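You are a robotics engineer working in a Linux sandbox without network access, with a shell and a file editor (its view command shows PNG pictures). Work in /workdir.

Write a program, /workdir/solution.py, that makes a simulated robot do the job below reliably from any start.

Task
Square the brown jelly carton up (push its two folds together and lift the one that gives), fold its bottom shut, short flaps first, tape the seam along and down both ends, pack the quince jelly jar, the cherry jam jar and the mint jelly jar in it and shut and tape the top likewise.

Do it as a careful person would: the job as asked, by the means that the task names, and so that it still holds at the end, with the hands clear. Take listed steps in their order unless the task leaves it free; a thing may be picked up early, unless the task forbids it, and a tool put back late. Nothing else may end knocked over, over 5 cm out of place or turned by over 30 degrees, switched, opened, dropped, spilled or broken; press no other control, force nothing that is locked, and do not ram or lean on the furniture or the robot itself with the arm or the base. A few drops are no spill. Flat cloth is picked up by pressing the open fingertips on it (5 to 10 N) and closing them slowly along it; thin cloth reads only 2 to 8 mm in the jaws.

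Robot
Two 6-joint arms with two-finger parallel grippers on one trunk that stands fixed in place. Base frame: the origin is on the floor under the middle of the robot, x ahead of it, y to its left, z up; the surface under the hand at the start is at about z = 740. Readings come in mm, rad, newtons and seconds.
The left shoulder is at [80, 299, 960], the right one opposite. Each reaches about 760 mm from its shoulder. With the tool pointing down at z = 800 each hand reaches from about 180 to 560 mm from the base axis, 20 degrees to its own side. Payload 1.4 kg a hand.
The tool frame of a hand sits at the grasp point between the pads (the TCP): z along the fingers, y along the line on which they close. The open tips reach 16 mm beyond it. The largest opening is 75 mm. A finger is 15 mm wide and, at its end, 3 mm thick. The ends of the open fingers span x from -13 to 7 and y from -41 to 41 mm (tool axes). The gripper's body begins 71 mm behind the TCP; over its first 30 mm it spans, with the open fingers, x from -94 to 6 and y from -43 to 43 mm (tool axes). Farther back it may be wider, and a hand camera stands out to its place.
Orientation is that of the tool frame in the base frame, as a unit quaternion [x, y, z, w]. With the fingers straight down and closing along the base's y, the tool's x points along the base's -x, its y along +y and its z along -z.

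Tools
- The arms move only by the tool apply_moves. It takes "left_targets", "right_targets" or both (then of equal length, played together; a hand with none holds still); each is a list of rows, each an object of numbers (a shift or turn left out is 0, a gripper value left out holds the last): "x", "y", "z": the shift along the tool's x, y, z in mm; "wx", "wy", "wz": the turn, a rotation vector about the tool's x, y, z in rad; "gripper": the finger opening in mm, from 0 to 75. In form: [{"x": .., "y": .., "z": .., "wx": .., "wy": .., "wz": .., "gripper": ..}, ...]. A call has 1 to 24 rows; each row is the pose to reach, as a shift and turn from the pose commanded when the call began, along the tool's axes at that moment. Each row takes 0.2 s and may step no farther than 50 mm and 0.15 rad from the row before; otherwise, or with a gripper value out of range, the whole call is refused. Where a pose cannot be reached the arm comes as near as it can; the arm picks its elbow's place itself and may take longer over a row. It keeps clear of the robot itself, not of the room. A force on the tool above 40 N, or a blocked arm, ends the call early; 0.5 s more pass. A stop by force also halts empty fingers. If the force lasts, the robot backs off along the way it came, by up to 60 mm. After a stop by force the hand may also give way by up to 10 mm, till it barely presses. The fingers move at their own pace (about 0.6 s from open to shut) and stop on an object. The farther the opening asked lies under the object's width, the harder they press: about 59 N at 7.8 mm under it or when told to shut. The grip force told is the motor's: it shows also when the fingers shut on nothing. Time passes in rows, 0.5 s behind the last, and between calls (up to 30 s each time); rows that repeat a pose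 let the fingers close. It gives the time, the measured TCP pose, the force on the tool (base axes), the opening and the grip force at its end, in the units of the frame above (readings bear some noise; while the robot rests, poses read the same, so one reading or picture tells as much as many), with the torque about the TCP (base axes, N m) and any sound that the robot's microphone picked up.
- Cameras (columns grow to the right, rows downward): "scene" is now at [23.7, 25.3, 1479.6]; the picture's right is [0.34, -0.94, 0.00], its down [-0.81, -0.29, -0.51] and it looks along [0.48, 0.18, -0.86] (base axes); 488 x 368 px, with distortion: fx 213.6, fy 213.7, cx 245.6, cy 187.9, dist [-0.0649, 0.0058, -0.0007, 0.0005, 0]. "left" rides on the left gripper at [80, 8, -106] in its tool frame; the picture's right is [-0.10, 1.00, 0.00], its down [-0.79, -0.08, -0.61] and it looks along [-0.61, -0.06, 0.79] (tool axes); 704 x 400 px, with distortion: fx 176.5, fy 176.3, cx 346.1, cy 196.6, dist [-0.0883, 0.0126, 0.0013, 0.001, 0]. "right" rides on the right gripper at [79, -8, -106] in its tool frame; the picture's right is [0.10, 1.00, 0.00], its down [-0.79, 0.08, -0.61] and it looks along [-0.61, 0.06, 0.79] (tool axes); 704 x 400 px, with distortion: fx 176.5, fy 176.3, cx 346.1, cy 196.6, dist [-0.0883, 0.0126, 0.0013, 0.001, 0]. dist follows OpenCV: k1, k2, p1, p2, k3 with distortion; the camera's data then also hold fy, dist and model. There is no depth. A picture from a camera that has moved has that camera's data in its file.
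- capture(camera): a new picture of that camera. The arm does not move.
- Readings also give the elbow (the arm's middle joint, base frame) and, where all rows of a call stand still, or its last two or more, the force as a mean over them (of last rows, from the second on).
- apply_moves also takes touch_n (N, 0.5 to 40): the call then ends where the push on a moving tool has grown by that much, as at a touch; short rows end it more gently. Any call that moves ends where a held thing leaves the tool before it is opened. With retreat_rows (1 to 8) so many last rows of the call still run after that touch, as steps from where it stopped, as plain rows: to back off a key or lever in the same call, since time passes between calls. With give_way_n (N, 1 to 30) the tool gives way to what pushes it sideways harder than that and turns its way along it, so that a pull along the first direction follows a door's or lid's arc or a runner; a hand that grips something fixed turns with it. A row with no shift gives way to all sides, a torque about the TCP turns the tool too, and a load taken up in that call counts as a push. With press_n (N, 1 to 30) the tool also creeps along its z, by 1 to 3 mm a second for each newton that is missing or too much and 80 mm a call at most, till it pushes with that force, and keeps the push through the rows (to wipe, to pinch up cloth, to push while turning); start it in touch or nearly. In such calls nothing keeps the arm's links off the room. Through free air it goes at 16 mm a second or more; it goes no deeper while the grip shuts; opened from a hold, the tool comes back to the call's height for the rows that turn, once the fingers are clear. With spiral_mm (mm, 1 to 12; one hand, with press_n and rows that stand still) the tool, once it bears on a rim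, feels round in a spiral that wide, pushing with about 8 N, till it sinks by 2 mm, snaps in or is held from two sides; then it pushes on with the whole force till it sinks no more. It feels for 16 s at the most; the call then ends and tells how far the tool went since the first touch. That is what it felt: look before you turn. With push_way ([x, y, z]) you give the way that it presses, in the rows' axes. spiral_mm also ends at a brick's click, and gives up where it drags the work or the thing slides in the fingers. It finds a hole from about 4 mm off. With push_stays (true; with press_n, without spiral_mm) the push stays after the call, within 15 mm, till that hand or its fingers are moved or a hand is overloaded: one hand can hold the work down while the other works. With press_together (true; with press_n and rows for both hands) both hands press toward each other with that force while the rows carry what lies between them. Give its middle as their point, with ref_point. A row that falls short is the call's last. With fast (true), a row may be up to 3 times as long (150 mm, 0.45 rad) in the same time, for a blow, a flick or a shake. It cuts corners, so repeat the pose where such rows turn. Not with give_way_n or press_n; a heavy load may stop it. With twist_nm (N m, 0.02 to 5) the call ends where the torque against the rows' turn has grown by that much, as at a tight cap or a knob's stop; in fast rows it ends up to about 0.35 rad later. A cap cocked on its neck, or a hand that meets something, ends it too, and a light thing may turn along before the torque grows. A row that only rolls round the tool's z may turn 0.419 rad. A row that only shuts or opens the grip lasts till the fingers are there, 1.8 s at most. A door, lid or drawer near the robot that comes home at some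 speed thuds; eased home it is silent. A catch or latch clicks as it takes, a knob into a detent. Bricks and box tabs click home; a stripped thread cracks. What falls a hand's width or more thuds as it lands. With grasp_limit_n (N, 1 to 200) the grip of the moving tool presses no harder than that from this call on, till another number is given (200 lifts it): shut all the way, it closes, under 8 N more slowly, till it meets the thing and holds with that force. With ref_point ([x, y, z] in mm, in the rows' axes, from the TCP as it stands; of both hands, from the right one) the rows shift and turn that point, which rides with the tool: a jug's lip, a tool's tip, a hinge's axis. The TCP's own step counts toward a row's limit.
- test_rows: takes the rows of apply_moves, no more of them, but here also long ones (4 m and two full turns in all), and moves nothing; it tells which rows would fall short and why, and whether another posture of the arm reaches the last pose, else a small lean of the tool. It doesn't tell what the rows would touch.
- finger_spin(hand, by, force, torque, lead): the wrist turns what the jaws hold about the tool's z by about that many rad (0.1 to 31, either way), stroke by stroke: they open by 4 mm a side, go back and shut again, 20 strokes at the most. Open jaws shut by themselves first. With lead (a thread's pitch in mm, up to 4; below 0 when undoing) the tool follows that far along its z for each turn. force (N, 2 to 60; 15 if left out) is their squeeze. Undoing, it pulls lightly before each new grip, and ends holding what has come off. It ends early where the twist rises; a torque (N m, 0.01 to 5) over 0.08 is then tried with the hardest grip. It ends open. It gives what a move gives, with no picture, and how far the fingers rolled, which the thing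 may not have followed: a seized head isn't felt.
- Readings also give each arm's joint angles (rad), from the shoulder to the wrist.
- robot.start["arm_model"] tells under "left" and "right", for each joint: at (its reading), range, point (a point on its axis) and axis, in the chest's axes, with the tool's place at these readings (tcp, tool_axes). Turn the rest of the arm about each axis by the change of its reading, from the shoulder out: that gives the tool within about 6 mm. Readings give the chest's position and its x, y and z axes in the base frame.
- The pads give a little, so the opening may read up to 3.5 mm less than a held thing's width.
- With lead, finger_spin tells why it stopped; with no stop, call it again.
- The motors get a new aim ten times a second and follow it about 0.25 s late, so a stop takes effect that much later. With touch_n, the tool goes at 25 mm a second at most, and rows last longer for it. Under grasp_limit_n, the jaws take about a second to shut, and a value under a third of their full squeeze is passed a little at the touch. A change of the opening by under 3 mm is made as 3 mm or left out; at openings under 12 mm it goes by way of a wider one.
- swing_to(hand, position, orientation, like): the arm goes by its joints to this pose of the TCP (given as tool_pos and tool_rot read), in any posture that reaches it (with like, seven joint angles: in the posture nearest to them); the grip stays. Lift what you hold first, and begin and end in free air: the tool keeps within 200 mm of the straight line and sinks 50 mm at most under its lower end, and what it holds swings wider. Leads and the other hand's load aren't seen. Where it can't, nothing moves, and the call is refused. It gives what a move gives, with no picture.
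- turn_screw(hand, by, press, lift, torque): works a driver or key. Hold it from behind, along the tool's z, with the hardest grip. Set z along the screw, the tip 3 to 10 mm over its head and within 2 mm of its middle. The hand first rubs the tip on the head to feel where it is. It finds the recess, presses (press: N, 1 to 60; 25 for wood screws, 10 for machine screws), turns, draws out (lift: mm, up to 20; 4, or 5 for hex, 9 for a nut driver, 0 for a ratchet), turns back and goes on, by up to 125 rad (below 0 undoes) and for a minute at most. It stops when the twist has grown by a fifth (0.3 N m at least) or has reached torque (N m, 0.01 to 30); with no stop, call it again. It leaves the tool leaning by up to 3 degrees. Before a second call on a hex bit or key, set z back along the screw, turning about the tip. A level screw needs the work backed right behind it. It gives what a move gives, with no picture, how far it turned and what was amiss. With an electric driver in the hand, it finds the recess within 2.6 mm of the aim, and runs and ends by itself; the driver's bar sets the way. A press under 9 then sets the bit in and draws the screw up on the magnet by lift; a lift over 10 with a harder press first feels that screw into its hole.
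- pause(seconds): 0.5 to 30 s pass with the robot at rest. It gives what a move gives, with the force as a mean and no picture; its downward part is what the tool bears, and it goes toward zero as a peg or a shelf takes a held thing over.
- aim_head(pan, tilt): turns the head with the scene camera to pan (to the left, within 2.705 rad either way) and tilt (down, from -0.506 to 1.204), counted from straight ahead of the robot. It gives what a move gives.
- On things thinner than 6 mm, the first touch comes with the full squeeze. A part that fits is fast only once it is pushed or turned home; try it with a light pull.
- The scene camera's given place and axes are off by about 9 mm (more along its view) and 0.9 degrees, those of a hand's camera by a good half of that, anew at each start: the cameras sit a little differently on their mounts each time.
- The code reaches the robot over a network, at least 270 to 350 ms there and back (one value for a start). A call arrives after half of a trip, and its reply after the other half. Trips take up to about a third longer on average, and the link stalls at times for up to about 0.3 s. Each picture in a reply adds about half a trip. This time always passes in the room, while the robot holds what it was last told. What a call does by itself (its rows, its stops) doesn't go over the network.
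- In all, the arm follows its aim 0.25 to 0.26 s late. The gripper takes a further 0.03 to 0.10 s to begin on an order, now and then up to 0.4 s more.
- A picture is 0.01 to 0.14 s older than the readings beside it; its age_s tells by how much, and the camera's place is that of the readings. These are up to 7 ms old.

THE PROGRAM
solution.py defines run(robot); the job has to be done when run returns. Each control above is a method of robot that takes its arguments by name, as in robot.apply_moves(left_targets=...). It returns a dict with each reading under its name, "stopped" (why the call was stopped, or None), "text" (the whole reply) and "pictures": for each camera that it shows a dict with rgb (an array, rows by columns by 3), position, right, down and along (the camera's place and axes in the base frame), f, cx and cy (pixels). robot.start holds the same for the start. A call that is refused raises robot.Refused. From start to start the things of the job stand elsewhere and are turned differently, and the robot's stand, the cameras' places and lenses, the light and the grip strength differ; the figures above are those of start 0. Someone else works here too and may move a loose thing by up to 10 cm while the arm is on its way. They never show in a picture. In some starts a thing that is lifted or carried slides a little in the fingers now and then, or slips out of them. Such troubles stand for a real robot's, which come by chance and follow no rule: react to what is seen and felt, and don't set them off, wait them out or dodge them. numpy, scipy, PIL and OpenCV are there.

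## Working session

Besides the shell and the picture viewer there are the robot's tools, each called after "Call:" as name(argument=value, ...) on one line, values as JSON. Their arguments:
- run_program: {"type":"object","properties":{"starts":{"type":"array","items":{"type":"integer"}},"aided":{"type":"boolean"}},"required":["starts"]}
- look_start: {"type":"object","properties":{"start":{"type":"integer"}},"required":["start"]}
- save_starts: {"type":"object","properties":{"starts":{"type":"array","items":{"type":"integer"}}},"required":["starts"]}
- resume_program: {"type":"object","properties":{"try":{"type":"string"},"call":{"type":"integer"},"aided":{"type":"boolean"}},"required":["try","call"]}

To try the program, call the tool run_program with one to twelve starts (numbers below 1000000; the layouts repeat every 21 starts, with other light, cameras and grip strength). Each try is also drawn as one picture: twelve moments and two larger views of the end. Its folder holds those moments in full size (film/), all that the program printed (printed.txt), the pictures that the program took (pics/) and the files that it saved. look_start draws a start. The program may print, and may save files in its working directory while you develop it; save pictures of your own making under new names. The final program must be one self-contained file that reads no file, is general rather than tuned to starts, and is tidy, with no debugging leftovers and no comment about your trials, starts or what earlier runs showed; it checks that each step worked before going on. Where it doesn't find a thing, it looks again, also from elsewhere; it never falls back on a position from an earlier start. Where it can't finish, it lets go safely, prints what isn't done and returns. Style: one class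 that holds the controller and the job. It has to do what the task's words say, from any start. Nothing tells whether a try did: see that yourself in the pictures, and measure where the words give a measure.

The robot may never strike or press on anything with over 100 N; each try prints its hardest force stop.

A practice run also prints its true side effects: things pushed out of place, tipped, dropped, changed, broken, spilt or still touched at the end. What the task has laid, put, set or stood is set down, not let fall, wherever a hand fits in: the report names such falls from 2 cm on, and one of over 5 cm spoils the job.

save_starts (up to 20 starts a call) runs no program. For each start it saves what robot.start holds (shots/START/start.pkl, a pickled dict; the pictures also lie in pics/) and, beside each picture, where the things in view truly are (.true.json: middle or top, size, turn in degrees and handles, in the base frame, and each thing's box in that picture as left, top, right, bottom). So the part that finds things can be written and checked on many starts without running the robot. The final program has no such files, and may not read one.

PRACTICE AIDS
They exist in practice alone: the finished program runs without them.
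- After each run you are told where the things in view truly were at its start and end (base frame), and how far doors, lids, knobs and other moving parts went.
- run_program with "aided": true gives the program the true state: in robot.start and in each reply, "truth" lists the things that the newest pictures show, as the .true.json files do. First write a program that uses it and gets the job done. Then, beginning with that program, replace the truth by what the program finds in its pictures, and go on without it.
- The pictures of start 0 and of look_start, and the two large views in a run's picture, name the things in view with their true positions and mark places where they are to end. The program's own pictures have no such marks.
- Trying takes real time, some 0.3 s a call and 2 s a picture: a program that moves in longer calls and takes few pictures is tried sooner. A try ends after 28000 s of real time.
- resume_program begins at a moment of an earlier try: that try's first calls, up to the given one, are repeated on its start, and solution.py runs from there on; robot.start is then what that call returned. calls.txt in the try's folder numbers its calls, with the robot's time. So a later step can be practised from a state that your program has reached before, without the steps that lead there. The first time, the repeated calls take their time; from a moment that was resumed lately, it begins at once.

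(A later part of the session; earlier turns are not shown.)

View /workdir/tmp/m.png

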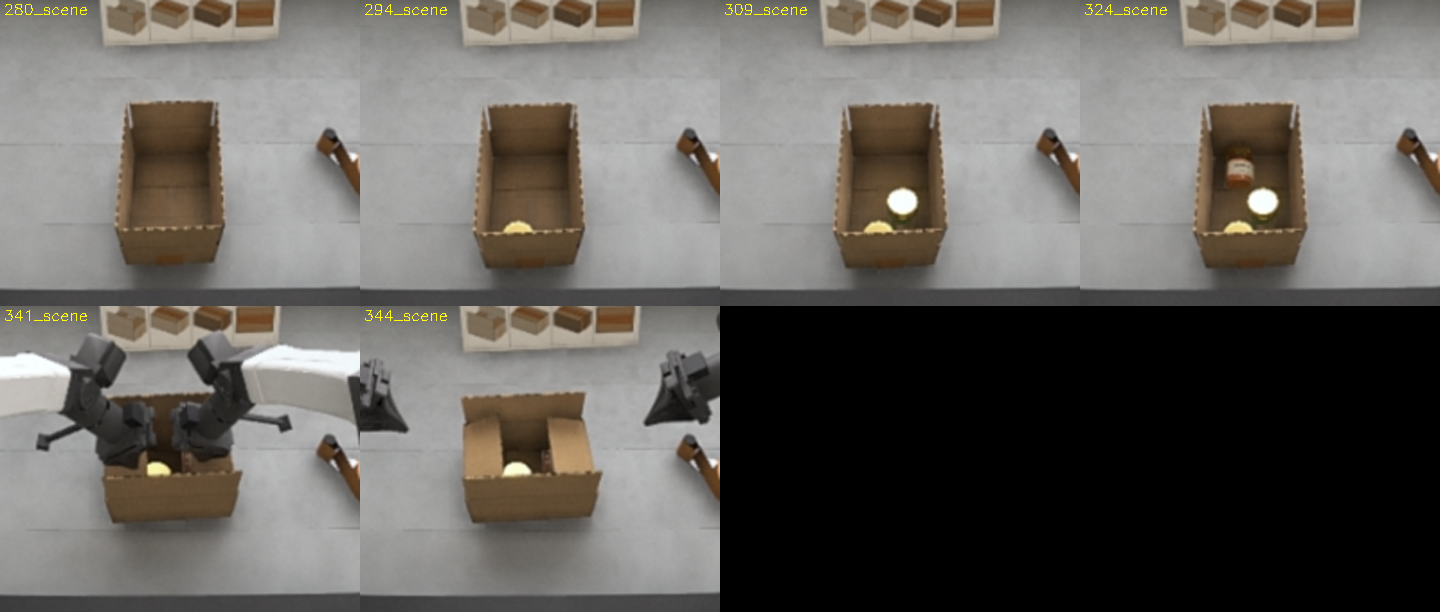

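```bash
cd /workdir; ls dev; cat mk.sh lg.sh; cat dev/kin.py dev/arm.py dev/base.py
```

```text
an.py
arm.py
base.py
blk.py
cal.json
calib.py
calib2.py
calib3.py
calib4.py
e1.py
e10.py
e11.py
e12.py
e13.py
e14.py
e15.py
e16.py
e17.py
e18.py
e19.py
e2.py
e20.py
e21.py
e22.py
e23.py
e24.py
e25.py
e26.py
e27.py
e28.py
e29.py
e3.py
e30.py
e4.py
e5.py
e6.py
e7.py
e8.py
e9.py
fric.py
give.py
gunw.py
kin.py
kp.py
lag.py
rep.py
s1.py
s2.py
s3.py
s4.py
s5.py
s6.py
t2.py
top.py
tr.py
vis.py
vw.py
#!/bin/bash
cd /workdir; (sed '/^if __name__/,$d' dev/kin.py; cat dev/arm.py dev/base.py; cat "$@") > solution.py; python3 -m py_compile solution.py
#!/bin/bash
cat $(ls -dt /workdir/runs/${1:-}* | head -1)/log.txt
import numpy as np
from scipy.spatial.transform import Rotation as Rot

def unit(v):
    v=np.asarray(v,float); return v/np.linalg.norm(v)
def frame(z, y):
    z=unit(z); y=np.array(y,float); y=unit(y-z*(y@z))
    return np.column_stack([np.cross(y,z),y,z])
def rot(axis,deg):
    return Rot.from_rotvec(unit(axis)*np.radians(deg)).as_matrix()

def fk_model(m,q):
    p=np.array(m['tcp'],float); R=np.array(m['tool_axes'],float).T
    for i in reversed(range(7)):
        a=np.array(m['axis'][i],float)
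        if not a.any(): continue
        T=Rot.from_rotvec(a/np.linalg.norm(a)*(q[i]-m['at'][i])).as_matrix(); o=np.array(m['point'][i])
        p=o+T@(p-o); R=T@R
    return p+[0,0,960.1],R

LO=np.array([-2.583,-1.536,0.035,-1.536,0.035,-2.059]); HI=np.array([3.019,2.059,3.054,1.536,3.107,2.059])
def ik(hand,p,R):
    """joint angles and margin to the limits (negative = out of reach)"""
    s=1 if hand=='left' else -1
    W=np.asarray(p,float)-166.2*R[:,2]-44.2*R[:,0]-[60,300*s,960.1]
    az=np.arctan2(W[1],W[0]); r=np.array([np.cos(az),np.sin(az),0]); n=np.array([-r[1],r[0],0])
    z=R[:,2]
    pitch=np.arctan2(z@r,z[2])%(2*np.pi)
    d=np.sin(pitch)*r+np.cos(pitch)*np.array([0,0,1.])
    yaw=np.arcsin(np.clip(z@n,-1,1))
    P=np.array([W@r-20,W[2]])-74*np.array([np.sin(pitch),np.cos(pitch)])
    L1,L2=264.,np.hypot(245,60); D=np.linalg.norm(P)
    c=(D*D-L1*L1-L2*L2)/(2*L1*L2)
    e=np.arccos(np.clip(c,-1,1))
    q2=np.arctan2(P[0],P[1])-np.arctan2(L2*np.sin(e),L1+L2*np.cos(e))
    q3=e+np.arctan2(60,245)
    q4=pitch-q2-q3
    a5=np.cross(d,n)
    x0=-a5*-1
    x0=np.cross(n,d); y0=np.cross(z,x0)
    roll=np.arctan2(R[:,0]@y0,R[:,0]@x0)
    q=np.array([-s*az,q2,q3,q4,np.pi/2+s*yaw,-s*roll])
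    m=min((q-LO).min(),(HI-q).min(),e-0.0 if c<=1 else (L1+L2-D)/100)
    return q,m
def fk(hand,q,links=False):
    s=1 if hand=='left' else -1
    az=-s*q[0]; r=np.array([np.cos(az),np.sin(az),0]); n=np.array([-r[1],r[0],0]); up=np.array([0,0,1.])
    way=lambda a: np.sin(a)*r+np.cos(a)*up
    S=np.array([60,300*s,960.1])+20*r; E=S+264*way(q[1]); P=E+np.hypot(245,60)*way(q[1]+q[2]-np.arctan2(60,245))
    d=way(q[1]+q[2]+q[3]); W=P+74*d
    yaw=s*(q[4]-np.pi/2); z=d*np.cos(yaw)+n*np.sin(yaw)
    x0=np.cross(n,d); y0=np.cross(z,x0); roll=-s*q[5]
    x=x0*np.cos(roll)+y0*np.sin(roll)
    p=W+166.2*z+44.2*x; R=np.column_stack([x,np.cross(z,x),z])
    return (p,R,[S,E,P,W]) if links else (p,R)
if __name__=='__main__':
    import pickle
    s=pickle.load(open('/workdir/shots/0/start.pkl','rb'))
    rng=np.random.default_rng(0)
    for h in('left','right'):
        m=s['arm_model'][h]
        for k in range(4):
            q=np.array(m['at'])+rng.uniform(-.5,.5,7); q[2]=0
            p,R=fk_model(m,q)
            print(np.delete(q,2).round(3), (fk(h,np.delete(q,2))[0]-p).round(2),np.abs(fk(h,np.delete(q,2))[1]-R).max().round(4))
KP=np.array([80,80,80,10,10,10.]); GIVE=np.radians([0.06,0.05,0.045,0.2,0.3,0.15]); PLAY=np.radians([0,0,0,.15,.15,.15])
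def give(t): return GIVE*t+PLAY*np.tanh(t/.05)
def rv(v): return Rot.from_rotvec(v).as_matrix()
def axes(hand,q):
    s=1 if hand=='left' else -1
    p,R,(S,E,P,W)=fk(hand,q,True); az=-s*q[0]; n=np.array([-np.sin(az),np.cos(az),0]); d=unit(W-P)
    return p,R,np.array([[60,300*s,900],S,E,P,W,W]),np.array([[0,0,-s],n,n,n,s*np.cross(d,n),-s*R[:,2]])
def torques(hand,q,loads,own=False):
    """joint torques of forces [(point in tool axes, force in base axes)]"""
    p,R,O,A=axes(hand,q); tau=np.zeros(6)
    for pt,F in loads: tau+=(A*np.cross(p+R@np.asarray(pt,float)-O,F)).sum(1)/1000
    if own:
        for k,pt,m in((2,(O[1]+O[2])/2,1.4),(3,(O[2]+O[3])/2,1.0),(4,(O[3]+O[4])/2,.45),(5,O[4],.4),(6,O[4]+70*R[:,2],.7)):
            tau[:k]+=(A[:k]*np.cross(pt-O[:k],[0,0,-9.81*m])).sum(1)/1000
    return tau
class Model:
    def __init__(s,hand,x=None):
        s.h=hand; s.x=np.zeros(18) if x is None else np.array(x); s.o=np.array([60,300 if hand=='left' else -300,900.])
    def pose(s,q,loads=()):
        p,R=fk(s.h,q+s.x[:6]+give(torques(s.h,q,loads,True))); B=rv(s.x[9:12])
        return s.o+B@(p-s.o)+s.x[6:9],B@R
    def joints(s,p,R,loads=()):
        B=rv(s.x[9:12]); q0,m=ik(s.h,s.o+B.T@(p-s.x[6:9]-s.o),B.T@R)
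        return q0-s.x[:6]-give(torques(s.h,q0,loads,True)),m
    def camera(s,q,mount,loads=()):
        p,R=s.pose(q,loads); return p+R@(mount[0]+s.x[12:15]),R@rv(s.x[15:18])@mount[1]
import json, pickle
HANDS=('left','right'); UP=np.array([0,0,1.])
class Rec:
    def __init__(s,robot):
        s._r=robot; s.start=robot.start; s.Refused=robot.Refused; s._f=open('calls.pkl','wb'); s.n=0
        s._dump('start',{},robot.start)
    def _dump(s,name,kw,r):
        pickle.dump((name,kw,r),s._f); s._f.flush()
    def __getattr__(s,name):
        def f(**kw):
            r=getattr(s._r,name)(**kw); s.n+=1; s._dump(name,kw,r); return r
        return f
class Base:
    def __init__(s, robot, cal=None, resume=None):
        robot=Rec(robot); s.r=robot; s.last=robot.start; s.logf=open('log.txt','w'); s.take(robot.start)
        x=json.load(open('/workdir/dev/cal.json')).get(str(cal),{})
        s.model={h:Model(h,x.get(h)) for h in HANDS}; s.loads={h:[] for h in HANDS}; s.bias={h:np.zeros(6) for h in HANDS}; s.quiet=False
        if resume:
            import glob
            st=pickle.load(open(glob.glob('/workdir/runs/%s*/state_%s.pkl'%resume)[0],'rb')); s.cmd,s.goal,s.loads,s.bias,s.mem,s.r.n,s.last=st
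        else:
            s.cmd={h:s.meas(h) for h in HANDS}; s.goal={h:s.pose(h) for h in HANDS}; s.mem={}
    def save(s,name):
        s.log('SAVE',name,'call',s.r.n); pickle.dump((s.cmd,s.goal,s.loads,s.bias,s.mem,s.r.n,s.last),open('state_%s.pkl'%name,'wb'))
    def log(s,*a):
        print(*a,file=s.logf,flush=True)
    def meas(s,h):
        return np.array(s.last[h+'_tool_pos']),Rot.from_quat(s.last[h+'_tool_rot']).as_matrix()
    def q(s,h): return ik(h,*s.meas(h))[0]
    def pose(s,h): return s.model[h].pose(s.q(h),s.loads[h])
    def force(s,h):
        q=s.q(h); tau=KP*(q-ik(h,*s.cmd[h])[0])-torques(h,q,s.loads[h])
        J=np.array([torques(h,q,[((0,0,10),e)]) for e in np.eye(3)]).T; W=1/np.array([.4,.5,.5,.2,.06,.06])
        return np.linalg.lstsq(J*W[:,None],tau*W,rcond=None)[0]
    def report(s,hs):
        extra=[l for l in s.last['text'].split('\n') if not l.startswith(('left_','right_','chest','head','clock')) and 'joints allow' not in l and not l.startswith('stops so far')]
        for h in hs:
            p,R=s.pose(h); pc,Rc=s.goal[h]
            if not s.quiet: s.log('#%d'%s.r.n,h[0],pc.round().astype(int),'err',(p-pc).round().astype(int),np.degrees(Rot.from_matrix(R@Rc.T).as_rotvec()).round().astype(int),'F',np.round(s.last[h+'_ft_force']).astype(int),s.force(h).round().astype(int),'g',s.last[h+'_grip_width'])
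        if extra or s.last['stopped']: s.log('   !!',s.last['stopped'],extra)
    def path(s,paths,step=36,astep=0.12,**kw):
        """paths: hand -> list of (p,R,grip[,push]) waypoints of equal length; push = (point in tool axes, force exerted)"""
        hs=list(paths); cur={h:s.goal[h] for h in hs}; dense={h:[] for h in hs}
        for k in range(len(paths[hs[0]])):
            n=1
            for h in hs:
                p,R=paths[h][k][:2]
                n=max(n,np.ceil(np.linalg.norm(np.array(p)-cur[h][0])/step),np.ceil(Rot.from_matrix(cur[h][1].T@R).magnitude()/astep))
            n=int(n)
            for h in hs:
                p,R,g=paths[h][k][:3]; p=np.array(p,float); p0,R0=cur[h]; w=Rot.from_matrix(R0.T@R).as_rotvec()
                loads=s.loads[h]+[(pt,-np.array(F,float)) for pt,F in paths[h][k][3:]]
                for i in range(1,n+1):
                    pp,RR=p0+(p-p0)*i/n,R0@rv(w*i/n); q,m=s.model[h].joints(pp,RR,loads)
                    q=q-torques(h,q,loads)/KP+s.bias[h]
                    m=min(m,(q-LO).min(),(HI-q).min())
                    if m<0:
                        s.log('LIMIT',h,pp.round(),q.round(2),round(m,2)); q=np.clip(q,LO+.01,HI-.01)
                        if m<-0.1: raise RuntimeError('limit')
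                    dense[h].append((q,g))
                cur[h]=(p,R)
        rows={h:[] for h in hs}; prev={h:ik(h,*s.cmd[h])[0] for h in hs}
        for k in range(len(dense[hs[0]])):
            n=1
            for h in hs:
                a,b=fk(h,prev[h]),fk(h,dense[h][k][0])
                n=int(max(n,np.ceil(np.linalg.norm(a[0]-b[0])/45),np.ceil(Rot.from_matrix(a[1].T@b[1]).magnitude()/.14)))
            for h in hs:
                q,g=dense[h][k]; rows[h]+=[(*fk(h,prev[h]+(q-prev[h])*i/n),g) for i in range(1,n+1)]; prev[h]=q
        s.goal.update(cur); N=len(rows[hs[0]])
        for a in range(0,N,24):
            args={}
            for h in hs:
                p0,R0=s.cmd[h]; args[h+'_targets']=L=[]
                for p,R,g in rows[h][a:a+24]:
                    row=dict(zip(['x','y','z','wx','wy','wz'],map(float,np.r_[R0.T@(p-p0),Rot.from_matrix(R0.T@R).as_rotvec()])))
                    if g is not None: row['gripper']=float(g)
                    L.append(row)
            s.last=s.r.apply_moves(**args,**kw); s.take(s.last)
            for h in hs: s.cmd[h]=rows[h][a:a+24][-1][:2]
            bad=s.last['stopped'] or 'out of reach' in s.last['text']
            if bad or a+24>=N: s.report(hs)
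            if bad:
                for h in (HANDS if s.last["stopped"] else hs): s.cmd[h]=s.meas(h); s.goal[h]=s.pose(h)
                return False
        return True
    def joint(s,h,p,R,g=None,**kw):
        M=s.model[h]; q0=M.joints(*s.goal[h])[0]; q1,m=M.joints(np.array(p,float),R)
        if m<0: s.log('UNREACHABLE',h,p,q1); return False
        n=1
        while True:
            P=[M.pose(q0+(q1-q0)*i/n) for i in range(n+1)]
            if all(np.linalg.norm(a[0]-b[0])<42 and Rot.from_matrix(a[1].T@b[1]).magnitude()<0.13 for a,b in zip(P,P[1:])): break
            n+=1
        return s.path({h:[(*x,g) for x in P[1:]]},step=44,astep=0.135,**kw)
    def move(s,h,p,R=None,g=None,push=None,**kw):
        return s.path({h:[(p,s.goal[h][1] if R is None else R,g)+((push,) if push else ())]},**kw)
    def settle(s,*hs):
        for h in hs: s.bias[h]=s.bias[h]+0.7*(s.model[h].joints(*s.goal[h],s.loads[h])[0]-s.q(h))
        s.path({h:[(*s.goal[h],None)] for h in hs})
    def grip(s,h,g,**kw):
        return s.path({h:[(*s.goal[h],g)]*2},**kw)
    def look(s,*cams):
        for cam in cams:
            r=s.r.capture(camera=cam); s.take(r)
        return r['pictures'][cam]
    def take(s,r):
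        s.truth={t['name'].replace('brown jelly carton ','') :t for t in r.get('truth',[])}
    def angles(s):
        s.log('  ANG',' '.join('%s=%d'%(''.join(w[0] for w in k.split()),t['now']) for k,t in sorted(s.truth.items()) if 'now' in t),*[(t['centre'],t['yaw'],t['tilt']) for k,t in s.truth.items() if k=='brown jelly carton'])
DOWN=frame([0,0,-1],[0,1,0])
def carry(c,h,a,b,R=DOWN,R2=DOWN,z=775):
    c.joint(h,[*a,880],R,75); c.move(h,[*a,z]); c.grip(h,0,grasp_limit_n=35); c.move(h,[*a,880]); c.joint(h,[*b,880],R2); c.log('grip',c.last[h+'_grip_width']); c.move(h,[*b,z+1],step=20); c.grip(h,75,grasp_limit_n=200); c.move(h,[*b,900])
def side(s,tilt,u=np.array([0,-1.,0])):
    t=np.radians(tilt); z=s*u*np.sin(t)-UP*np.cos(t); x=-np.cross(UP,u)
    return np.column_stack([x,np.cross(z,x),z])
def tcp(tip,R): return np.array(tip,float)-16*R[:,2]
TIP=(0,0,15)
```

```bash
cd /workdir; cat dev/tr.py dev/t2.py dev/e30.py
```

```text
WALLS=('front','right','back','left')
def true_carton(c):
    """centre, axes (x along the long walls, y to the top, z from front to back), wall angle, flap angles from the truth"""
    T=c.truth; a=[T[k]['now'] if k!='back wall' else 180-T[k]['now'] for k in('left wall','right wall','back wall') if k in T]
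    t=np.radians(a[0] if a else c.mem.get('open',90)); e=np.array([np.cos(t),0,np.sin(t)]); X=np.array([1.,0,0]); Y=np.array([0,1.,0])
    mid={'front':-75*e,'right':110*X,'back':75*e,'left':-110*X}; A=[];B=[]
    for k,m in mid.items():
        h=50.5 if k in('front','back') else 46.75
        if k+' wall' in T: A.append(m*1.015); B.append(T[k+' wall']['centre'])
        for e2,sg in(('bottom',-1),('top',1)):
            n='%s %s flap'%(k,e2)
            if n in T: A.append(m+sg*h*Y); B.append(T[n]['pivot'])
    if 'brown jelly carton' in T: A.append(mid['front']); B.append(T['brown jelly carton']['centre'])
    A=np.array(A);B=np.array(B); R=Rot.align_vectors(B-B.mean(0),A-A.mean(0))[0].as_matrix(); o=B.mean(0)-R@A.mean(0)
    c.mem['open']=np.degrees(t)
    c.log('  CARTON',o.round(),'X',R[:,0].round(2),'Y',R[:,1].round(2),'open %.1f'%np.degrees(t),' '.join('%s=%.0f'%(''.join(w[0] for w in k.split()[:2]),v['now']) for k,v in sorted(T.items()) if 'flap' in k))
    return o,R,np.degrees(t)
ROLLER=np.array([141.5,-50.5,0]); GUN_COM=np.array([14,3,0.])
def gun_grip(tau,flip,gx,gz=-5):
    a=np.radians(tau); z=np.array([np.sin(a),0,-np.cos(a)]); R=frame(z,[0,-1 if flip else 1,0])
    return np.array([gx,-17.5,gz]),R
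def gun_axes(d,theta):
    t=np.radians(theta); X=-UP*np.cos(t)-d*np.sin(t); Y=-d*np.cos(t)+UP*np.sin(t)
    return np.column_stack([X,Y,np.cross(X,Y)])
def gun_wp(c,roller,G,F=None):
    pg,Rg=c.mem['grip']; w=(roller+G@(pg-ROLLER),G@Rg,None)
    return w if F is None else w+((Rg.T@(ROLLER-pg),F),)
def gun_now(c,h='left'):
    """roller, axes, force on the roller"""
    pg,Rg=c.mem['grip']; q=c.q(h); pt=Rg.T@(ROLLER-pg)
    tau=KP*(q-ik(h,*c.cmd[h])[0])-torques(h,q,c.loads[h])
    J=np.array([torques(h,q,[(pt,e)]) for e in np.eye(3)]).T; W=1/np.array([.4,.5,.5,.2,.08,.08])
    F=np.linalg.lstsq(J*W[:,None],tau*W,rcond=None)[0]
    p,R=c.model[h].pose(q,c.loads[h]+[(pt,F)]); G=R@Rg.T
    T=c.truth.get('blue tape gun')
    c.log('  ROLLER',(p+R@pt).round(),'X',G[:,0].round(2),'F',F.round(1),'g',c.last[h+'_grip_width'],'ctr',(p-G@pg).round(),T and T['centre'],T and ('h',(p+G@([-93,-17.5,0]-pg)).round(),T['handles'][0]))
    return p+R@pt,G,F
def take_gun(c,h,g,G,grip):
    p,R=g+G@grip[0],G@grip[1]
    c.joint(h,p+[0,0,100],R,60); c.move(h,p); c.grip(h,0,grasp_limit_n=200)
    c.mem['grip']=grip; c.loads[h]=[(grip[1].T@(GUN_COM-grip[0]),np.array([0,0,-4.7]))]
    c.move(h,p+[0,0,40],step=15); c.move(h,p+[0,0,110])
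def put_gun(c,h,g,G):
    grip=c.mem['grip']; p,R=g+G@grip[0],G@grip[1]
    c.joint(h,p+[0,0,100],R); c.move(h,p+[0,0,15]); c.loads[h]=[]; c.move(h,p,step=8); c.grip(h,60); c.move(h,p+[0,0,110])
def true_gun(c):
    T=c.truth['blue tape gun']; c.log('  GUN',T); return np.array(T['centre'],float),rot(UP,T['yaw'])
def dirn(psi): return np.array([np.cos(np.radians(psi)),np.sin(np.radians(psi)),0])
def both(c,*W,**kw): return c.path({h:[w[h] for w in W] for h in W[0]},**kw)
def lean(d,deg):
    """fingers pointing down, leaning toward d"""
    return d*np.sin(np.radians(deg))-UP*np.cos(np.radians(deg))
def clamp(o,X,a,gap,F,beta=10,half=113,g=60):
    w={}
    for h,s in(('left',1),('right',-1)):
        dn=rot(-X,a)@-UP; i=s*X; b=np.radians(beta); z=i*np.cos(b)+dn*np.sin(b); x=dn*np.cos(b)-i*np.sin(b)
        R=np.column_stack([x,np.cross(z,x),z]); w[h]=(tcp(o-(half+gap)*i,R),R,g,(TIP,F*i))
    return w
def turn(c,o,X,o2,X2,top,by,a0,F=8,keep=False):
    w=clamp(o,X,a0,30,0)
    if not keep:
        for h in HANDS: c.joint(h,*clamp(o+60*UP,X,a0,30,0)[h][:3]) or c.move(h,*clamp(o+60*UP,X,a0,30,0)[h][:3])
    both(c,w); both(c,clamp(o,X,a0,0,0),step=15); both(c,clamp(o,X,a0,0,F)); true_carton(c)
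    at=lambda p,z:np.array([p[0],p[1],z]); o2=np.array(o2,float)
    both(c,clamp(o+10*UP,X,a0,0,F),clamp(at(o,top),X,a0,0,F),step=15)
    both(c,clamp(at(o2,top),X2,a0,0,F),*[clamp(at(o2,top),X2,a0+by*k,0,F) for k in np.linspace(0,1,7)[1:]],step=15); true_carton(c)
    both(c,clamp(o2+15*UP,X2,a0+by,0,F)); both(c,clamp(o2,X2,a0+by,0,F),step=6); true_carton(c)
    both(c,clamp(o2,X2,a0+by,0,0),clamp(o2,X2,a0+by,30,0),step=15); return true_carton(c)
def flap_wp(hinge,i,a,ln,r=58,out=0,F=0,g=60):
    t=np.radians(a); way=UP*np.cos(t)+i*np.sin(t); n=UP*np.sin(t)-i*np.cos(t); z=lean(i,ln); R=frame(z,np.cross(UP,i))
    return [(tcp(hinge+r*way+(3+out)*n,RR),RR,g,(TIP,-F*n)) for RR in(R,R*[-1,-1,1])]
def psi_of(C): return np.degrees(np.arctan2(C[1,0],C[0,0]))%180
def spin(c,o,p0,p1,z,o2=None):
    sg=np.sign(p1-p0); o=np.array([o[0],o[1],z]); o2=o if o2 is None else np.array([o2[0],o2[1],z])
    def w(k,gap,up=0):
        d=dirn(p0+(p1-p0)*k); n=np.cross(UP,d); W={}
        for h,s in(('left',1),('right',-1)):
            t=o+(o2-o)*k+s*(85*d-sg*(78+gap)*n)+up*UP
            zz=lean(unit(np.array([0.35,-s,0])+0.5*s*sg*n),55); R=frame(zz,np.cross(zz,-UP)); W[h]=(tcp(t,R),R,0)
        return W
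    both(c,w(0,25,60)); both(c,w(0,25)); both(c,w(0,0),*[w(k,0) for k in np.linspace(0,1,10)[1:]],w(1,25),step=15); return true_carton(c)
def fold(c,o,i,half,h,A,r=58,out=0,g=60,F=3):
    both(c,*[{hh:flap_wp(o+h*UP-s*half*i,s*i,a,np.interp(a,[0,90,140],[60,45,30]),r,out,F*np.clip(a/45,0,1),g)[0] for hh,s in(('left',1),('right',-1))} for a in A]); return true_carton(c)
def straddle(o,X,m,A,B,r=42,lam=55,FA=(0,0),FB=(0,0),back=0):
    """o: centre at the long hinges' height; m: inboard direction; A,B: (lateral, height) of the inner and outer tips; forces as (inboard, down)"""
    w={}
    for h,s in(('left',1),('right',-1)):
        i=s*X; z=lean(i,lam); base=o-76.5*m-111.5*i
        a=base+A[0]*m+A[1]*UP+r*i; b=base+B[0]*m+B[1]*UP+(r+(B[1]-A[1])/np.tan(np.radians(lam)))*i
        R=frame(z,a-b)
        if R[2,0]>0: R=R*[-1,-1,1]
        g=min(75,np.linalg.norm(a-b)); mid=a+unit(b-a)*g/2-7*R[:,0]-back*z; p=tcp(mid,R)
        w[h]=(p,R,g,(R.T@(a-p),FA[0]*m-FA[1]*UP),(R.T@(b-p),FB[0]*m-FB[1]*UP))
    return w
def tip_now(c,h):
    F=c.force(h); p,R=c.model[h].pose(c.q(h),c.loads[h]+[(TIP,F)]); return p+16*R[:,2],F
def place(c,o,psi,o2,psi2,F=5,dz=25,half=78,lift=8):
    n=lambda p:np.cross(dirn(p),UP); o=np.array(o,float)+dz*UP; o2=np.array([o2[0],o2[1],o[2]])
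    K=lambda o,p,gap,F:clamp(o,n(p),0,gap,F,12,half,70)
    both(c,K(o,psi,40,0)); both(c,K(o,psi,0,0),step=12)
    both(c,K(o,psi,0,F),K(o+lift*UP,psi,0,F),K(o2+lift*UP,psi2,0,F),K(o2,psi2,0,F),K(o2,psi2,0,0),K(o2,psi2,25,0),step=12); return true_carton(c)
def drag_plan(o,psi,o2,psi2,zt,ends=False):
    """zt: height of the flaps' top edges"""
    best=(-9,)
    for turn_ in((psi2-psi+90)%180-90,(psi2-psi+90)%180-90-180*np.sign((psi2-psi+90)%180-90)):
      for h in HANDS:
        for a,half,offs in((0,76.5,(-60,0,60)),(180,76.5,(-60,0,60)))+(((90,111.5,(-30,30)),(270,111.5,(-30,30))) if ends else()):
          for off in offs:
            for ln in(-15,0,15,30):
              for sg in(1,-1):
                W=[]
                for k in np.linspace(0,1,7):
                    d=dirn(psi+a+k*turn_); n=np.cross(UP,d); p=(1-k)*np.array([o[0],o[1],zt-22])+k*np.array([o2[0],o2[1],zt-22])+half*n+off*d
                    z=lean(sg*d,ln); W.append((p,frame(z,sg*n)))
                m=9
                for p,R in [W[0],W[-1],(W[0][0]+50*UP,W[0][1]),(W[-1][0]+50*UP,W[-1][1])]+W[1:-1]:
                    m=min(m,ik(h,p,R)[1])
                    if m<best[0]: break
                m=min(m,.45)-abs(off)*.0005-abs(turn_)*.0005
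                if m>best[0]: best=(m,h,W,(a,off,ln,sg,turn_))
    return best
def drag(c,o,psi,o2,psi2,zt,lift=3):
    m,h,W,info=drag_plan(o,psi,o2,psi2,zt); c.log('drag',round(m,2),h,info)
    c.joint(h,W[0][0]+55*UP,W[0][1],45); c.move(h,W[0][0]); c.grip(h,0,grasp_limit_n=30)
    c.path({h:[(p+lift*UP,R,0) for p,R in W]+[(*W[-1],0)]},step=18,astep=.08); c.grip(h,45,grasp_limit_n=200); c.move(h,W[-1][0]+55*UP)
    return h,true_carton(c)
def poke(tip,az,ln,g=0,F=np.zeros(3),roll=0):
    z=lean(dirn(az),ln); R=frame(z,np.cross(UP,dirn(az)))@rot([0,0,1],roll)
    return (tcp(tip,R),R,g,(TIP,np.array(F,float)))
def flap_pt(hinge,i,a,r,out=0,F=0):
    t=np.radians(a); way=UP*np.cos(t)+i*np.sin(t); n=UP*np.sin(t)-i*np.cos(t)
    return hinge+r*way+(4+out)*n,-F*n
def gun_go(c,top,d,al,up,th,Fd=0,Fz=0,step=10,look=(),lat=0):
    i=np.cross(UP,d)
    c.path({'right':[gun_wp(c,top+al*d+up*UP+lat*i,gun_axes(d,th),Fd*d+Fz*UP)]},step=step)
    L=c.log; c.log=lambda *a:None; p,G,F=gun_now(c,'right'); o,C,t=true_carton(c); c.log=L; T=c.truth
    c.log('#%d cmd'%c.r.n,al,up,th,Fd,Fz,'| al %.0f up %.0f lat %.0f th %.0f  Fd %.1f Fz %.1f Fl %.1f'%((p-top)@d,(p-top)[2],(p-top)@i,np.degrees(np.arctan2(-G[:,0]@d,-G[2,0])),F@d,F[2],F@i),o.round(),'%.0f'%psi_of(C),*['%s=%.0f'%(''.join(w[0] for w in k.split()[:2]),v['now']) for k,v in sorted(T.items()) if 'flap' in k and k[0] in 'bf'])
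    if look: c.look(*look)
class Roll:
    def __init__(s,c,o,d,h=52): s.c=c; s.top=o+h*UP; s.d=d; s.i=np.cross(UP,d); s.off=np.zeros(3)
    def __call__(s,al,up,th,Fd=0,Fz=0,step=5,look=(),fix=0.6):
        c,d,i,top=s.c,s.d,s.i,s.top; T=top+al*d+up*UP; f=Fd*d+Fz*UP
        c.path({'right':[gun_wp(c,T+s.off,gun_axes(d,th),f)]},step=step,astep=.06)
        L=c.log; c.log=lambda *a:None; p,G,F=gun_now(c,'right'); o,C,t=true_carton(c); c.log=L
        c.log('#%d cmd'%c.r.n,al,up,th,Fd,Fz,'| al %.0f up %.0f lat %.0f th %.0f  Fd %.1f Fz %.1f Fl %.1f'%((p-top)@d,(p-top)[2],(p-top)@i,np.degrees(np.arctan2(-G[:,0]@d,-G[2,0])),F@d,F[2],F@i),'off %.0f %.0f %.0f'%(s.off@d,s.off[2],s.off@i),o.round(),*['%s=%.0f'%(''.join(w[0] for w in k.split()[:2]),v['now']) for k,v in sorted(c.truth.items()) if 'bottom flap' in k and k[0] in 'bf'])
        e=T-p
        if f.any(): e-=unit(f)*(e@unit(f))
        s.off=s.off+fix*np.clip(e,-10,10); s.off*=min(1,20/max(1,np.linalg.norm(s.off)))
        if look: c.look(*look)
def probe(c,h,poses):
    p0,R0=c.cmd[h]
    rows=[dict(zip(['x','y','z','wx','wy','wz'],map(float,np.r_[R0.T@(p-p0),Rot.from_matrix(R0.T@R).as_rotvec()]))) for p,R in poses]
    return c.r.test_rows(**{h+'_targets':rows})
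def longs(c,o,d,hz=50.5,err=0):
    i=np.cross(UP,d); o=o+err*i
    L=Flap(c,'left',o+hz*UP-76.5*i+35*d,i,-65); R=Flap(c,'right',o+hz*UP+76.5*i+35*d,-i,65)
    def step(l,r,g=.18):
        both(c,{'left':l,'right':r}); c.log(L.learn(g),'|',R.learn(g),'|',brief(c))
    step(L.wp(0,25),R.wp(0,25),0); step(L.wp(0,8),R.wp(0,8),0); step(L.wp(0),R.wp(0))
    for a in(8,16,26,38,50,62,74,85): step(L.wp(a),R.wp(a))
    L.T=R.T=0; step(L.wp(90,N=9),R.wp(90,N=9),0)
    p=tip_now(c,'left')[0]
    def spread(g,roll,F,both_=0,ln=50):
        R=poke(p,-65,ln)[1]; R=rot(dirn(-65),roll)@R; m=p-g/2*R[:,1]
        return (tcp(m,R),R,g,((0,g/2*(1-both_),15),-F*UP))
    c.path({'left':[spread(g,-6,9) for g in(0,12,24,36,48,56,56)]+[spread(56,0,9),spread(56,0,12,.7)]}); c.log(brief(c),tip_now(c,'left'),p)
    r=tip_now(c,'right')[0]
    c.path({'right':[poke(r,65,52),poke(r+20*i+25*UP,65,52),poke(r+130*i+100*UP,65,52)]}); c.log(brief(c)); c.mem['hold']=spread(56,0,18,1,28)
    c.path({'left':[spread(56,0,13,1,40),c.mem['hold']]}); c.log(brief(c),tip_now(c,'left'),c.last['left_ft_force'])
def stroke(c,o,d,hz=52,F=5):
    i=np.cross(UP,d); go=Roll(c,o,d,hz)
    go(-150,-60,-8,step=10); go(-140,-60,-8); go(-132,-60,-8); go(-125,-60,-8,1,fix=0); go(-125,-60,-8,F,fix=0); go(-125,-35,-8,F,fix=0); go(-125,-8,-8,F,fix=0); go(-128,-3,-8,fix=0); go(-128,18,-6,fix=0); go(-102,18,0,fix=0); go(-102,13,0,0,-1,fix=0); go(-102,13,0,0,-F,fix=0)
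    go(-75,13,2,0,-F,fix=0); go(-48,13,5,0,-F,fix=0)
    at=lambda across,along,up=0:o+(hz+2.5+up)*UP+across*i+along*d
    p,R,g,_=c.mem['hold']
    c.path({'left':[(p,R,g),(p+25*UP,R,g),poke(at(-52,20,25),-105,45,0),poke(at(-52,20,2),-105,45,0),poke(at(-52,20),-105,45,0,-18*UP)]},step=12); c.save('side')
    go(-20,13,12,0,-F,fix=0); go(10,13,22,0,-F,fix=0); go(50,13,35,0,-F,fix=0); go(85,13,46,0,-F,fix=0); go(106,13,52,0,-F,fix=0); c.save('edge'); go(110,17,54,fix=0); go(133,15,54); go(133,-14,54); go(125,-14,54,-1,fix=0)
    c.path({'left':[poke(at(-52,20),-105,45,0,-19*UP+3*d)]})
    go(125,-14,54,-F,fix=0); go(125,-38,54,-F,fix=0); go(125,-62,54,-F,fix=0); c.save('down')
    for th in(46,40,34,28): go(125,-62,th,-F,fix=0)
    go(150,-62,30,fix=0); go(170,-40,30,fix=0); go(170,30,30,fix=0); go(170,80,30,fix=0)
class Flap:
    """one fingertip folding one flap; the push is learnt from how far the tip lags"""
    def __init__(s,c,h,hinge,i,az,tau=420,r=54,leans=(70,52)):
        s.c,s.h,s.hinge,s.i,s.az,s.tau,s.r,s.leans=c,h,np.array(hinge,float),i,az,tau,r,leans; s.N=0; s.T=0; s.a=0
    def wp(s,a,out=0,N=None,al=0):
        s.a=a; t=np.radians(a); s.way=UP*np.cos(t)+s.i*np.sin(t); s.n=UP*np.sin(t)-s.i*np.cos(t)
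        s.p=s.hinge+s.r*s.way+(4+out)*s.n+al*np.cross(s.i,UP)
        f=np.zeros(3) if out else -((min(a/21,1)*s.tau/s.r+s.N) if N is None else N)*s.n+s.T*s.way
        return poke(s.p,s.az,np.interp(a,[0,90],s.leans),0,f)
    def learn(s,gain=0.18):
        p,F=tip_now(s.c,s.h); e=s.p-p
        s.N=np.clip(s.N-gain*e@s.n,-3,5); s.T=np.clip(s.T+gain*e@s.way,-1.2,1.2); v=p-s.hinge
        return '%s a %.0f r %.0f al %.0f Fn %.1f Ft %.1f N %.1f T %.1f'%(s.h[0],np.degrees(np.arctan2(v@s.i,v[2])+4/s.r),np.hypot(v@s.i,v[2]),v@np.cross(s.i,UP),F@s.n,F@s.way,s.N,s.T)
def brief(c):
    L=c.log; c.log=lambda *a:None; o,C,t=true_carton(c); c.log=L
    return '%s %.0f '%(o.round(),psi_of(C))+' '.join('%s=%.0f'%(''.join(w[0] for w in k.split()[:2]),v['now']) for k,v in sorted(c.truth.items()) if 'flap' in k)
YL=np.array([0,-1.,0])
def BETA(a): return min(18,np.degrees(np.arcsin(min(1,.225/abs(np.cos(np.radians(a)))))))
def tip_over(c,x0,z0,zt,x1,z1,half=80,a0=-50,F=8,by=90,g=40):
    at=lambda x,z,a,gap,F:clamp(np.array([x,0,z]),YL,a,gap,F,BETA(a),half,g)
    both(c,at(x0,z0,a0,22,0)); both(c,at(x0,z0,a0,0,0),at(x0,z0,a0,0,F),step=12); true_carton(c)
    both(c,at(x0,z0+10,a0,0,F),at(x0,zt,a0,0,F),*[at(x0+(x1-x0)*k,zt,a0+by*k,0,F) for k in np.linspace(0,1,16)[1:]],at(x1,z1+15,a0+by,0,F),step=15); true_carton(c)
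    both(c,at(x1,z1-2,a0+by,0,F),step=4); true_carton(c)
    both(c,at(x1,z1,a0+by,0,0),at(x1,z1,a0+by,22,0),step=12); 
    both(c,*[at(x1,z1+60*k,a0+by*(1-k),22+15*np.sin(k*np.pi),0) for k in np.linspace(0,1,6)[1:]])
    return true_carton(c)
def jar_R(az,th):
    """camera toward az, fingers leaning toward the camera's side by th"""
    d=dirn(az); z=lean(d,th); return frame(z,np.cross(z,d))
PARK={'left':np.array([280,480,1000.]),'right':np.array([280,-480,1000.])}
def pack(c,h,jar,o,d,x,y,th):
    i=np.cross(UP,d); s=1 if h=='left' else -1; psi=np.degrees(np.arctan2(d[1],d[0]))
    v=np.array([60,300*s])-jar[:2]; az=np.degrees(np.arctan2(v[1],v[0])); R=jar_R(az,th); p=np.array([jar[0],jar[1],808.])
    c.joint(h,p+70*UP,R,75); c.move(h,p,step=25); c.grip(h,0,grasp_limit_n=35); c.log('grip',c.last[h+'_grip_width'])
    c.loads[h]=[((0,0,35),np.array([0,0,-2.5]))]
    if not c.move(h,p+70*UP):
        c.loads[h]=[]; c.move(h,p+70*UP,R,75); c.look('scene',h); return False
    w=lambda x,z,th:(np.array([o[0],o[1],z])+x*d+y*i,jar_R(psi,th),None)
    c.joint(h,p+195*UP,jar_R(az,-18)); c.joint(h,*w(10,1003,-18)[:2])
    c.path({h:[w(15,940,-5),w(x,900,th)]},step=25); c.settle(h)
    c.path({h:[w(x,825,th)]},step=20); c.loads[h]=[]; c.path({h:[w(x,814,th)]},step=6); c.grip(h,61,grasp_limit_n=200)
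    c.path({h:[w(x,880,th),w(10,960,-12),w(10,1000,-18)]},step=30); c.bias[h]=np.zeros(6)
    c.log(brief(c),[(k[:4],v['centre']) for k,v in c.truth.items() if 'jar' in k])
    c.joint(h,PARK[h],DOWN,75); return True

def jars(c): return [(k[:4],v['centre'],v.get('tilt')) for k,v in c.truth.items() if 'jar' in k]
def top_shorts(c,o,X):
    def w(h,a,out=0,F=3,ln=None,r=55):
        s=1 if h=='left' else -1
        return flap_wp(o+46.75*UP-s*111.5*X,s*X,a,ln or np.interp(a,[0,90,150],[60,45,20]),r,out,F,20)[0]
    def go(*W): both(c,*W); c.log(brief(c),[(p.round(),f.round(1)) for p,f in(tip_now(c,h) for h in HANDS)])
    for h in HANDS: c.joint(h,*w(h,0,45,0)[:3])
    go(*[{h:w(h,0,out,0) for h in HANDS} for out in(15,0)])
    go(*[{h:w(h,a,0,F) for h in HANDS} for a,F in((10,2),(20,4),(35,5),(50,5),(70,5),(90,5))])
    go({'left':w('left',98,0,6,35),'right':w('right',100,0,5)},{'left':w('left',98,0,12,35),'right':w('right',105,0,5)})
    go(*[{'left':w('left',98,0,12,35),'right':w('right',a,0,5)} for a in(120,135,148)]); c.last=c.r.pause(seconds=6); c.look('scene')
    go(*[{'left':w('left',98,0,F,35),'right':w('right',a,0,F/3)} for a,F in((135,12),(120,9),(100,6))],*[{h:w(h,a,0,0) for h in HANDS} for a in(80,60,40)])
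    c.path({h:[(c.goal[h][0]+[0,s*110,50],c.goal[h][1],0)] for h,s in(('left',1),('right',-1))})
    return true_carton(c)
def top_longs(c,o,d,hz=50.5):
    i=np.cross(UP,d)
    def near(a,F=0,out=0,r=32):
        p,f=flap_pt(o+46.75*UP+111.5*d-35*i,-d,a,r,out,F); return poke(p,np.degrees(np.arctan2(-d[1],-d[0])),np.interp(a,[50,90],[50,37]),0,f)
    L=Flap(c,'left',o+hz*UP-76.5*i+35*d,i,-65); R=Flap(c,'right',o+hz*UP+76.5*i+35*d,-i,65)
    def rep(*a): c.log(*a,brief(c),[(p.round(),f.round(1)) for p,f in(tip_now(c,h) for h in HANDS)])
    c.joint('right',*R.wp(0,50)[:3]); c.joint('left',*near(55,0,70)[:3])
    c.path({'left':[near(55,0,10),near(62,2),near(75,6),near(90,10),near(92,15)]},step=12); rep(); c.look('scene')
    c.path({'right':[R.wp(0,8)]}); c.path({'right':[R.wp(0)]}); R.learn()
    for a in(8,16,26,38,50,62,74,85): c.path({'right':[R.wp(a)]}); rep(R.learn())
    R.T=0; c.path({'right':[R.wp(90,N=9)]}); r=tip_now(c,'right')[0]
    c.path({'right':[poke(r,65,44,0,-11*UP),poke(r,65,37,0,-15*UP)]}); rep(); c.save('first')
    c.path({'left':[near(90,0),near(90,0,25),near(60,0,60)]}); c.joint('left',*L.wp(0,50)[:3]); rep(); c.look('scene')
    c.path({'left':[L.wp(0,8)]}); c.path({'left':[L.wp(0)]}); L.learn()
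    for a in(8,16,26,38,50,62,74,85):
        if a==62: c.path({'right':[poke(r,65,44,0,-11*UP),poke(r,65,52,0,-9*UP)]})
        c.path({'left':[L.wp(a)]}); rep(L.learn())
    L.T=0; c.path({'left':[L.wp(90,N=9)]}); rep()
    p=tip_now(c,'left')[0]
    def spread(g,roll,F,both_=0,ln=50):
        R=poke(p,-65,ln)[1]; R=rot(dirn(-65),roll)@R; m=p-g/2*R[:,1]
        return (tcp(m,R),R,g,((0,g/2*(1-both_),15),-F*UP))
    c.path({'left':[spread(g,-6,9) for g in(0,12,24,36,48,56,56)]+[spread(56,0,9),spread(56,0,12,.7)]}); c.log(brief(c),tip_now(c,'left'),p)
    r=tip_now(c,'right')[0]
    c.path({'right':[poke(r,65,52),poke(r+20*i+25*UP,65,52),poke(r+130*i+100*UP,65,52)]}); c.log(brief(c)); c.mem['hold']=spread(56,0,18,1,28)
    c.path({'left':[spread(56,0,13,1,40),c.mem['hold']]}); c.log(brief(c),tip_now(c,'left'),c.last['left_ft_force'])
def run(robot):
    c=Base(robot,6,('054','flipped')); c.quiet=True
    o,C,t=true_carton(c); d=dirn(179); seen=dict(c.truth)
    for h,jar,x,y,th in(('left','cherry jam jar',77,-20,10),('right','mint jelly jar',35,20,4),('left','quince jelly jar',-6,-20,0)):
        while not pack(c,h,np.array(seen[jar]['centre']),o,d,x,y,th): seen.update(c.truth)
        c.look('scene'); o,C,t=true_carton(c); d=dirn(psi_of(C)); d*=-np.sign(d[0])
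    c.save('packed')
    m,h,W,info=drag_plan(o,psi_of(C),[400,0],90,918); c.log(m,h,info)
    assert info[4]<0
    h,(o,C,t)=drag(c,o,psi_of(C),[400,0],90,918); c.log(jars(c)); c.joint(h,PARK[h],DOWN,20); c.save('across')
    X=dirn(psi_of(C)+180); o,C,t=top_shorts(c,o,X); c.look('scene'); c.log(jars(c)); c.save('shorts')
```

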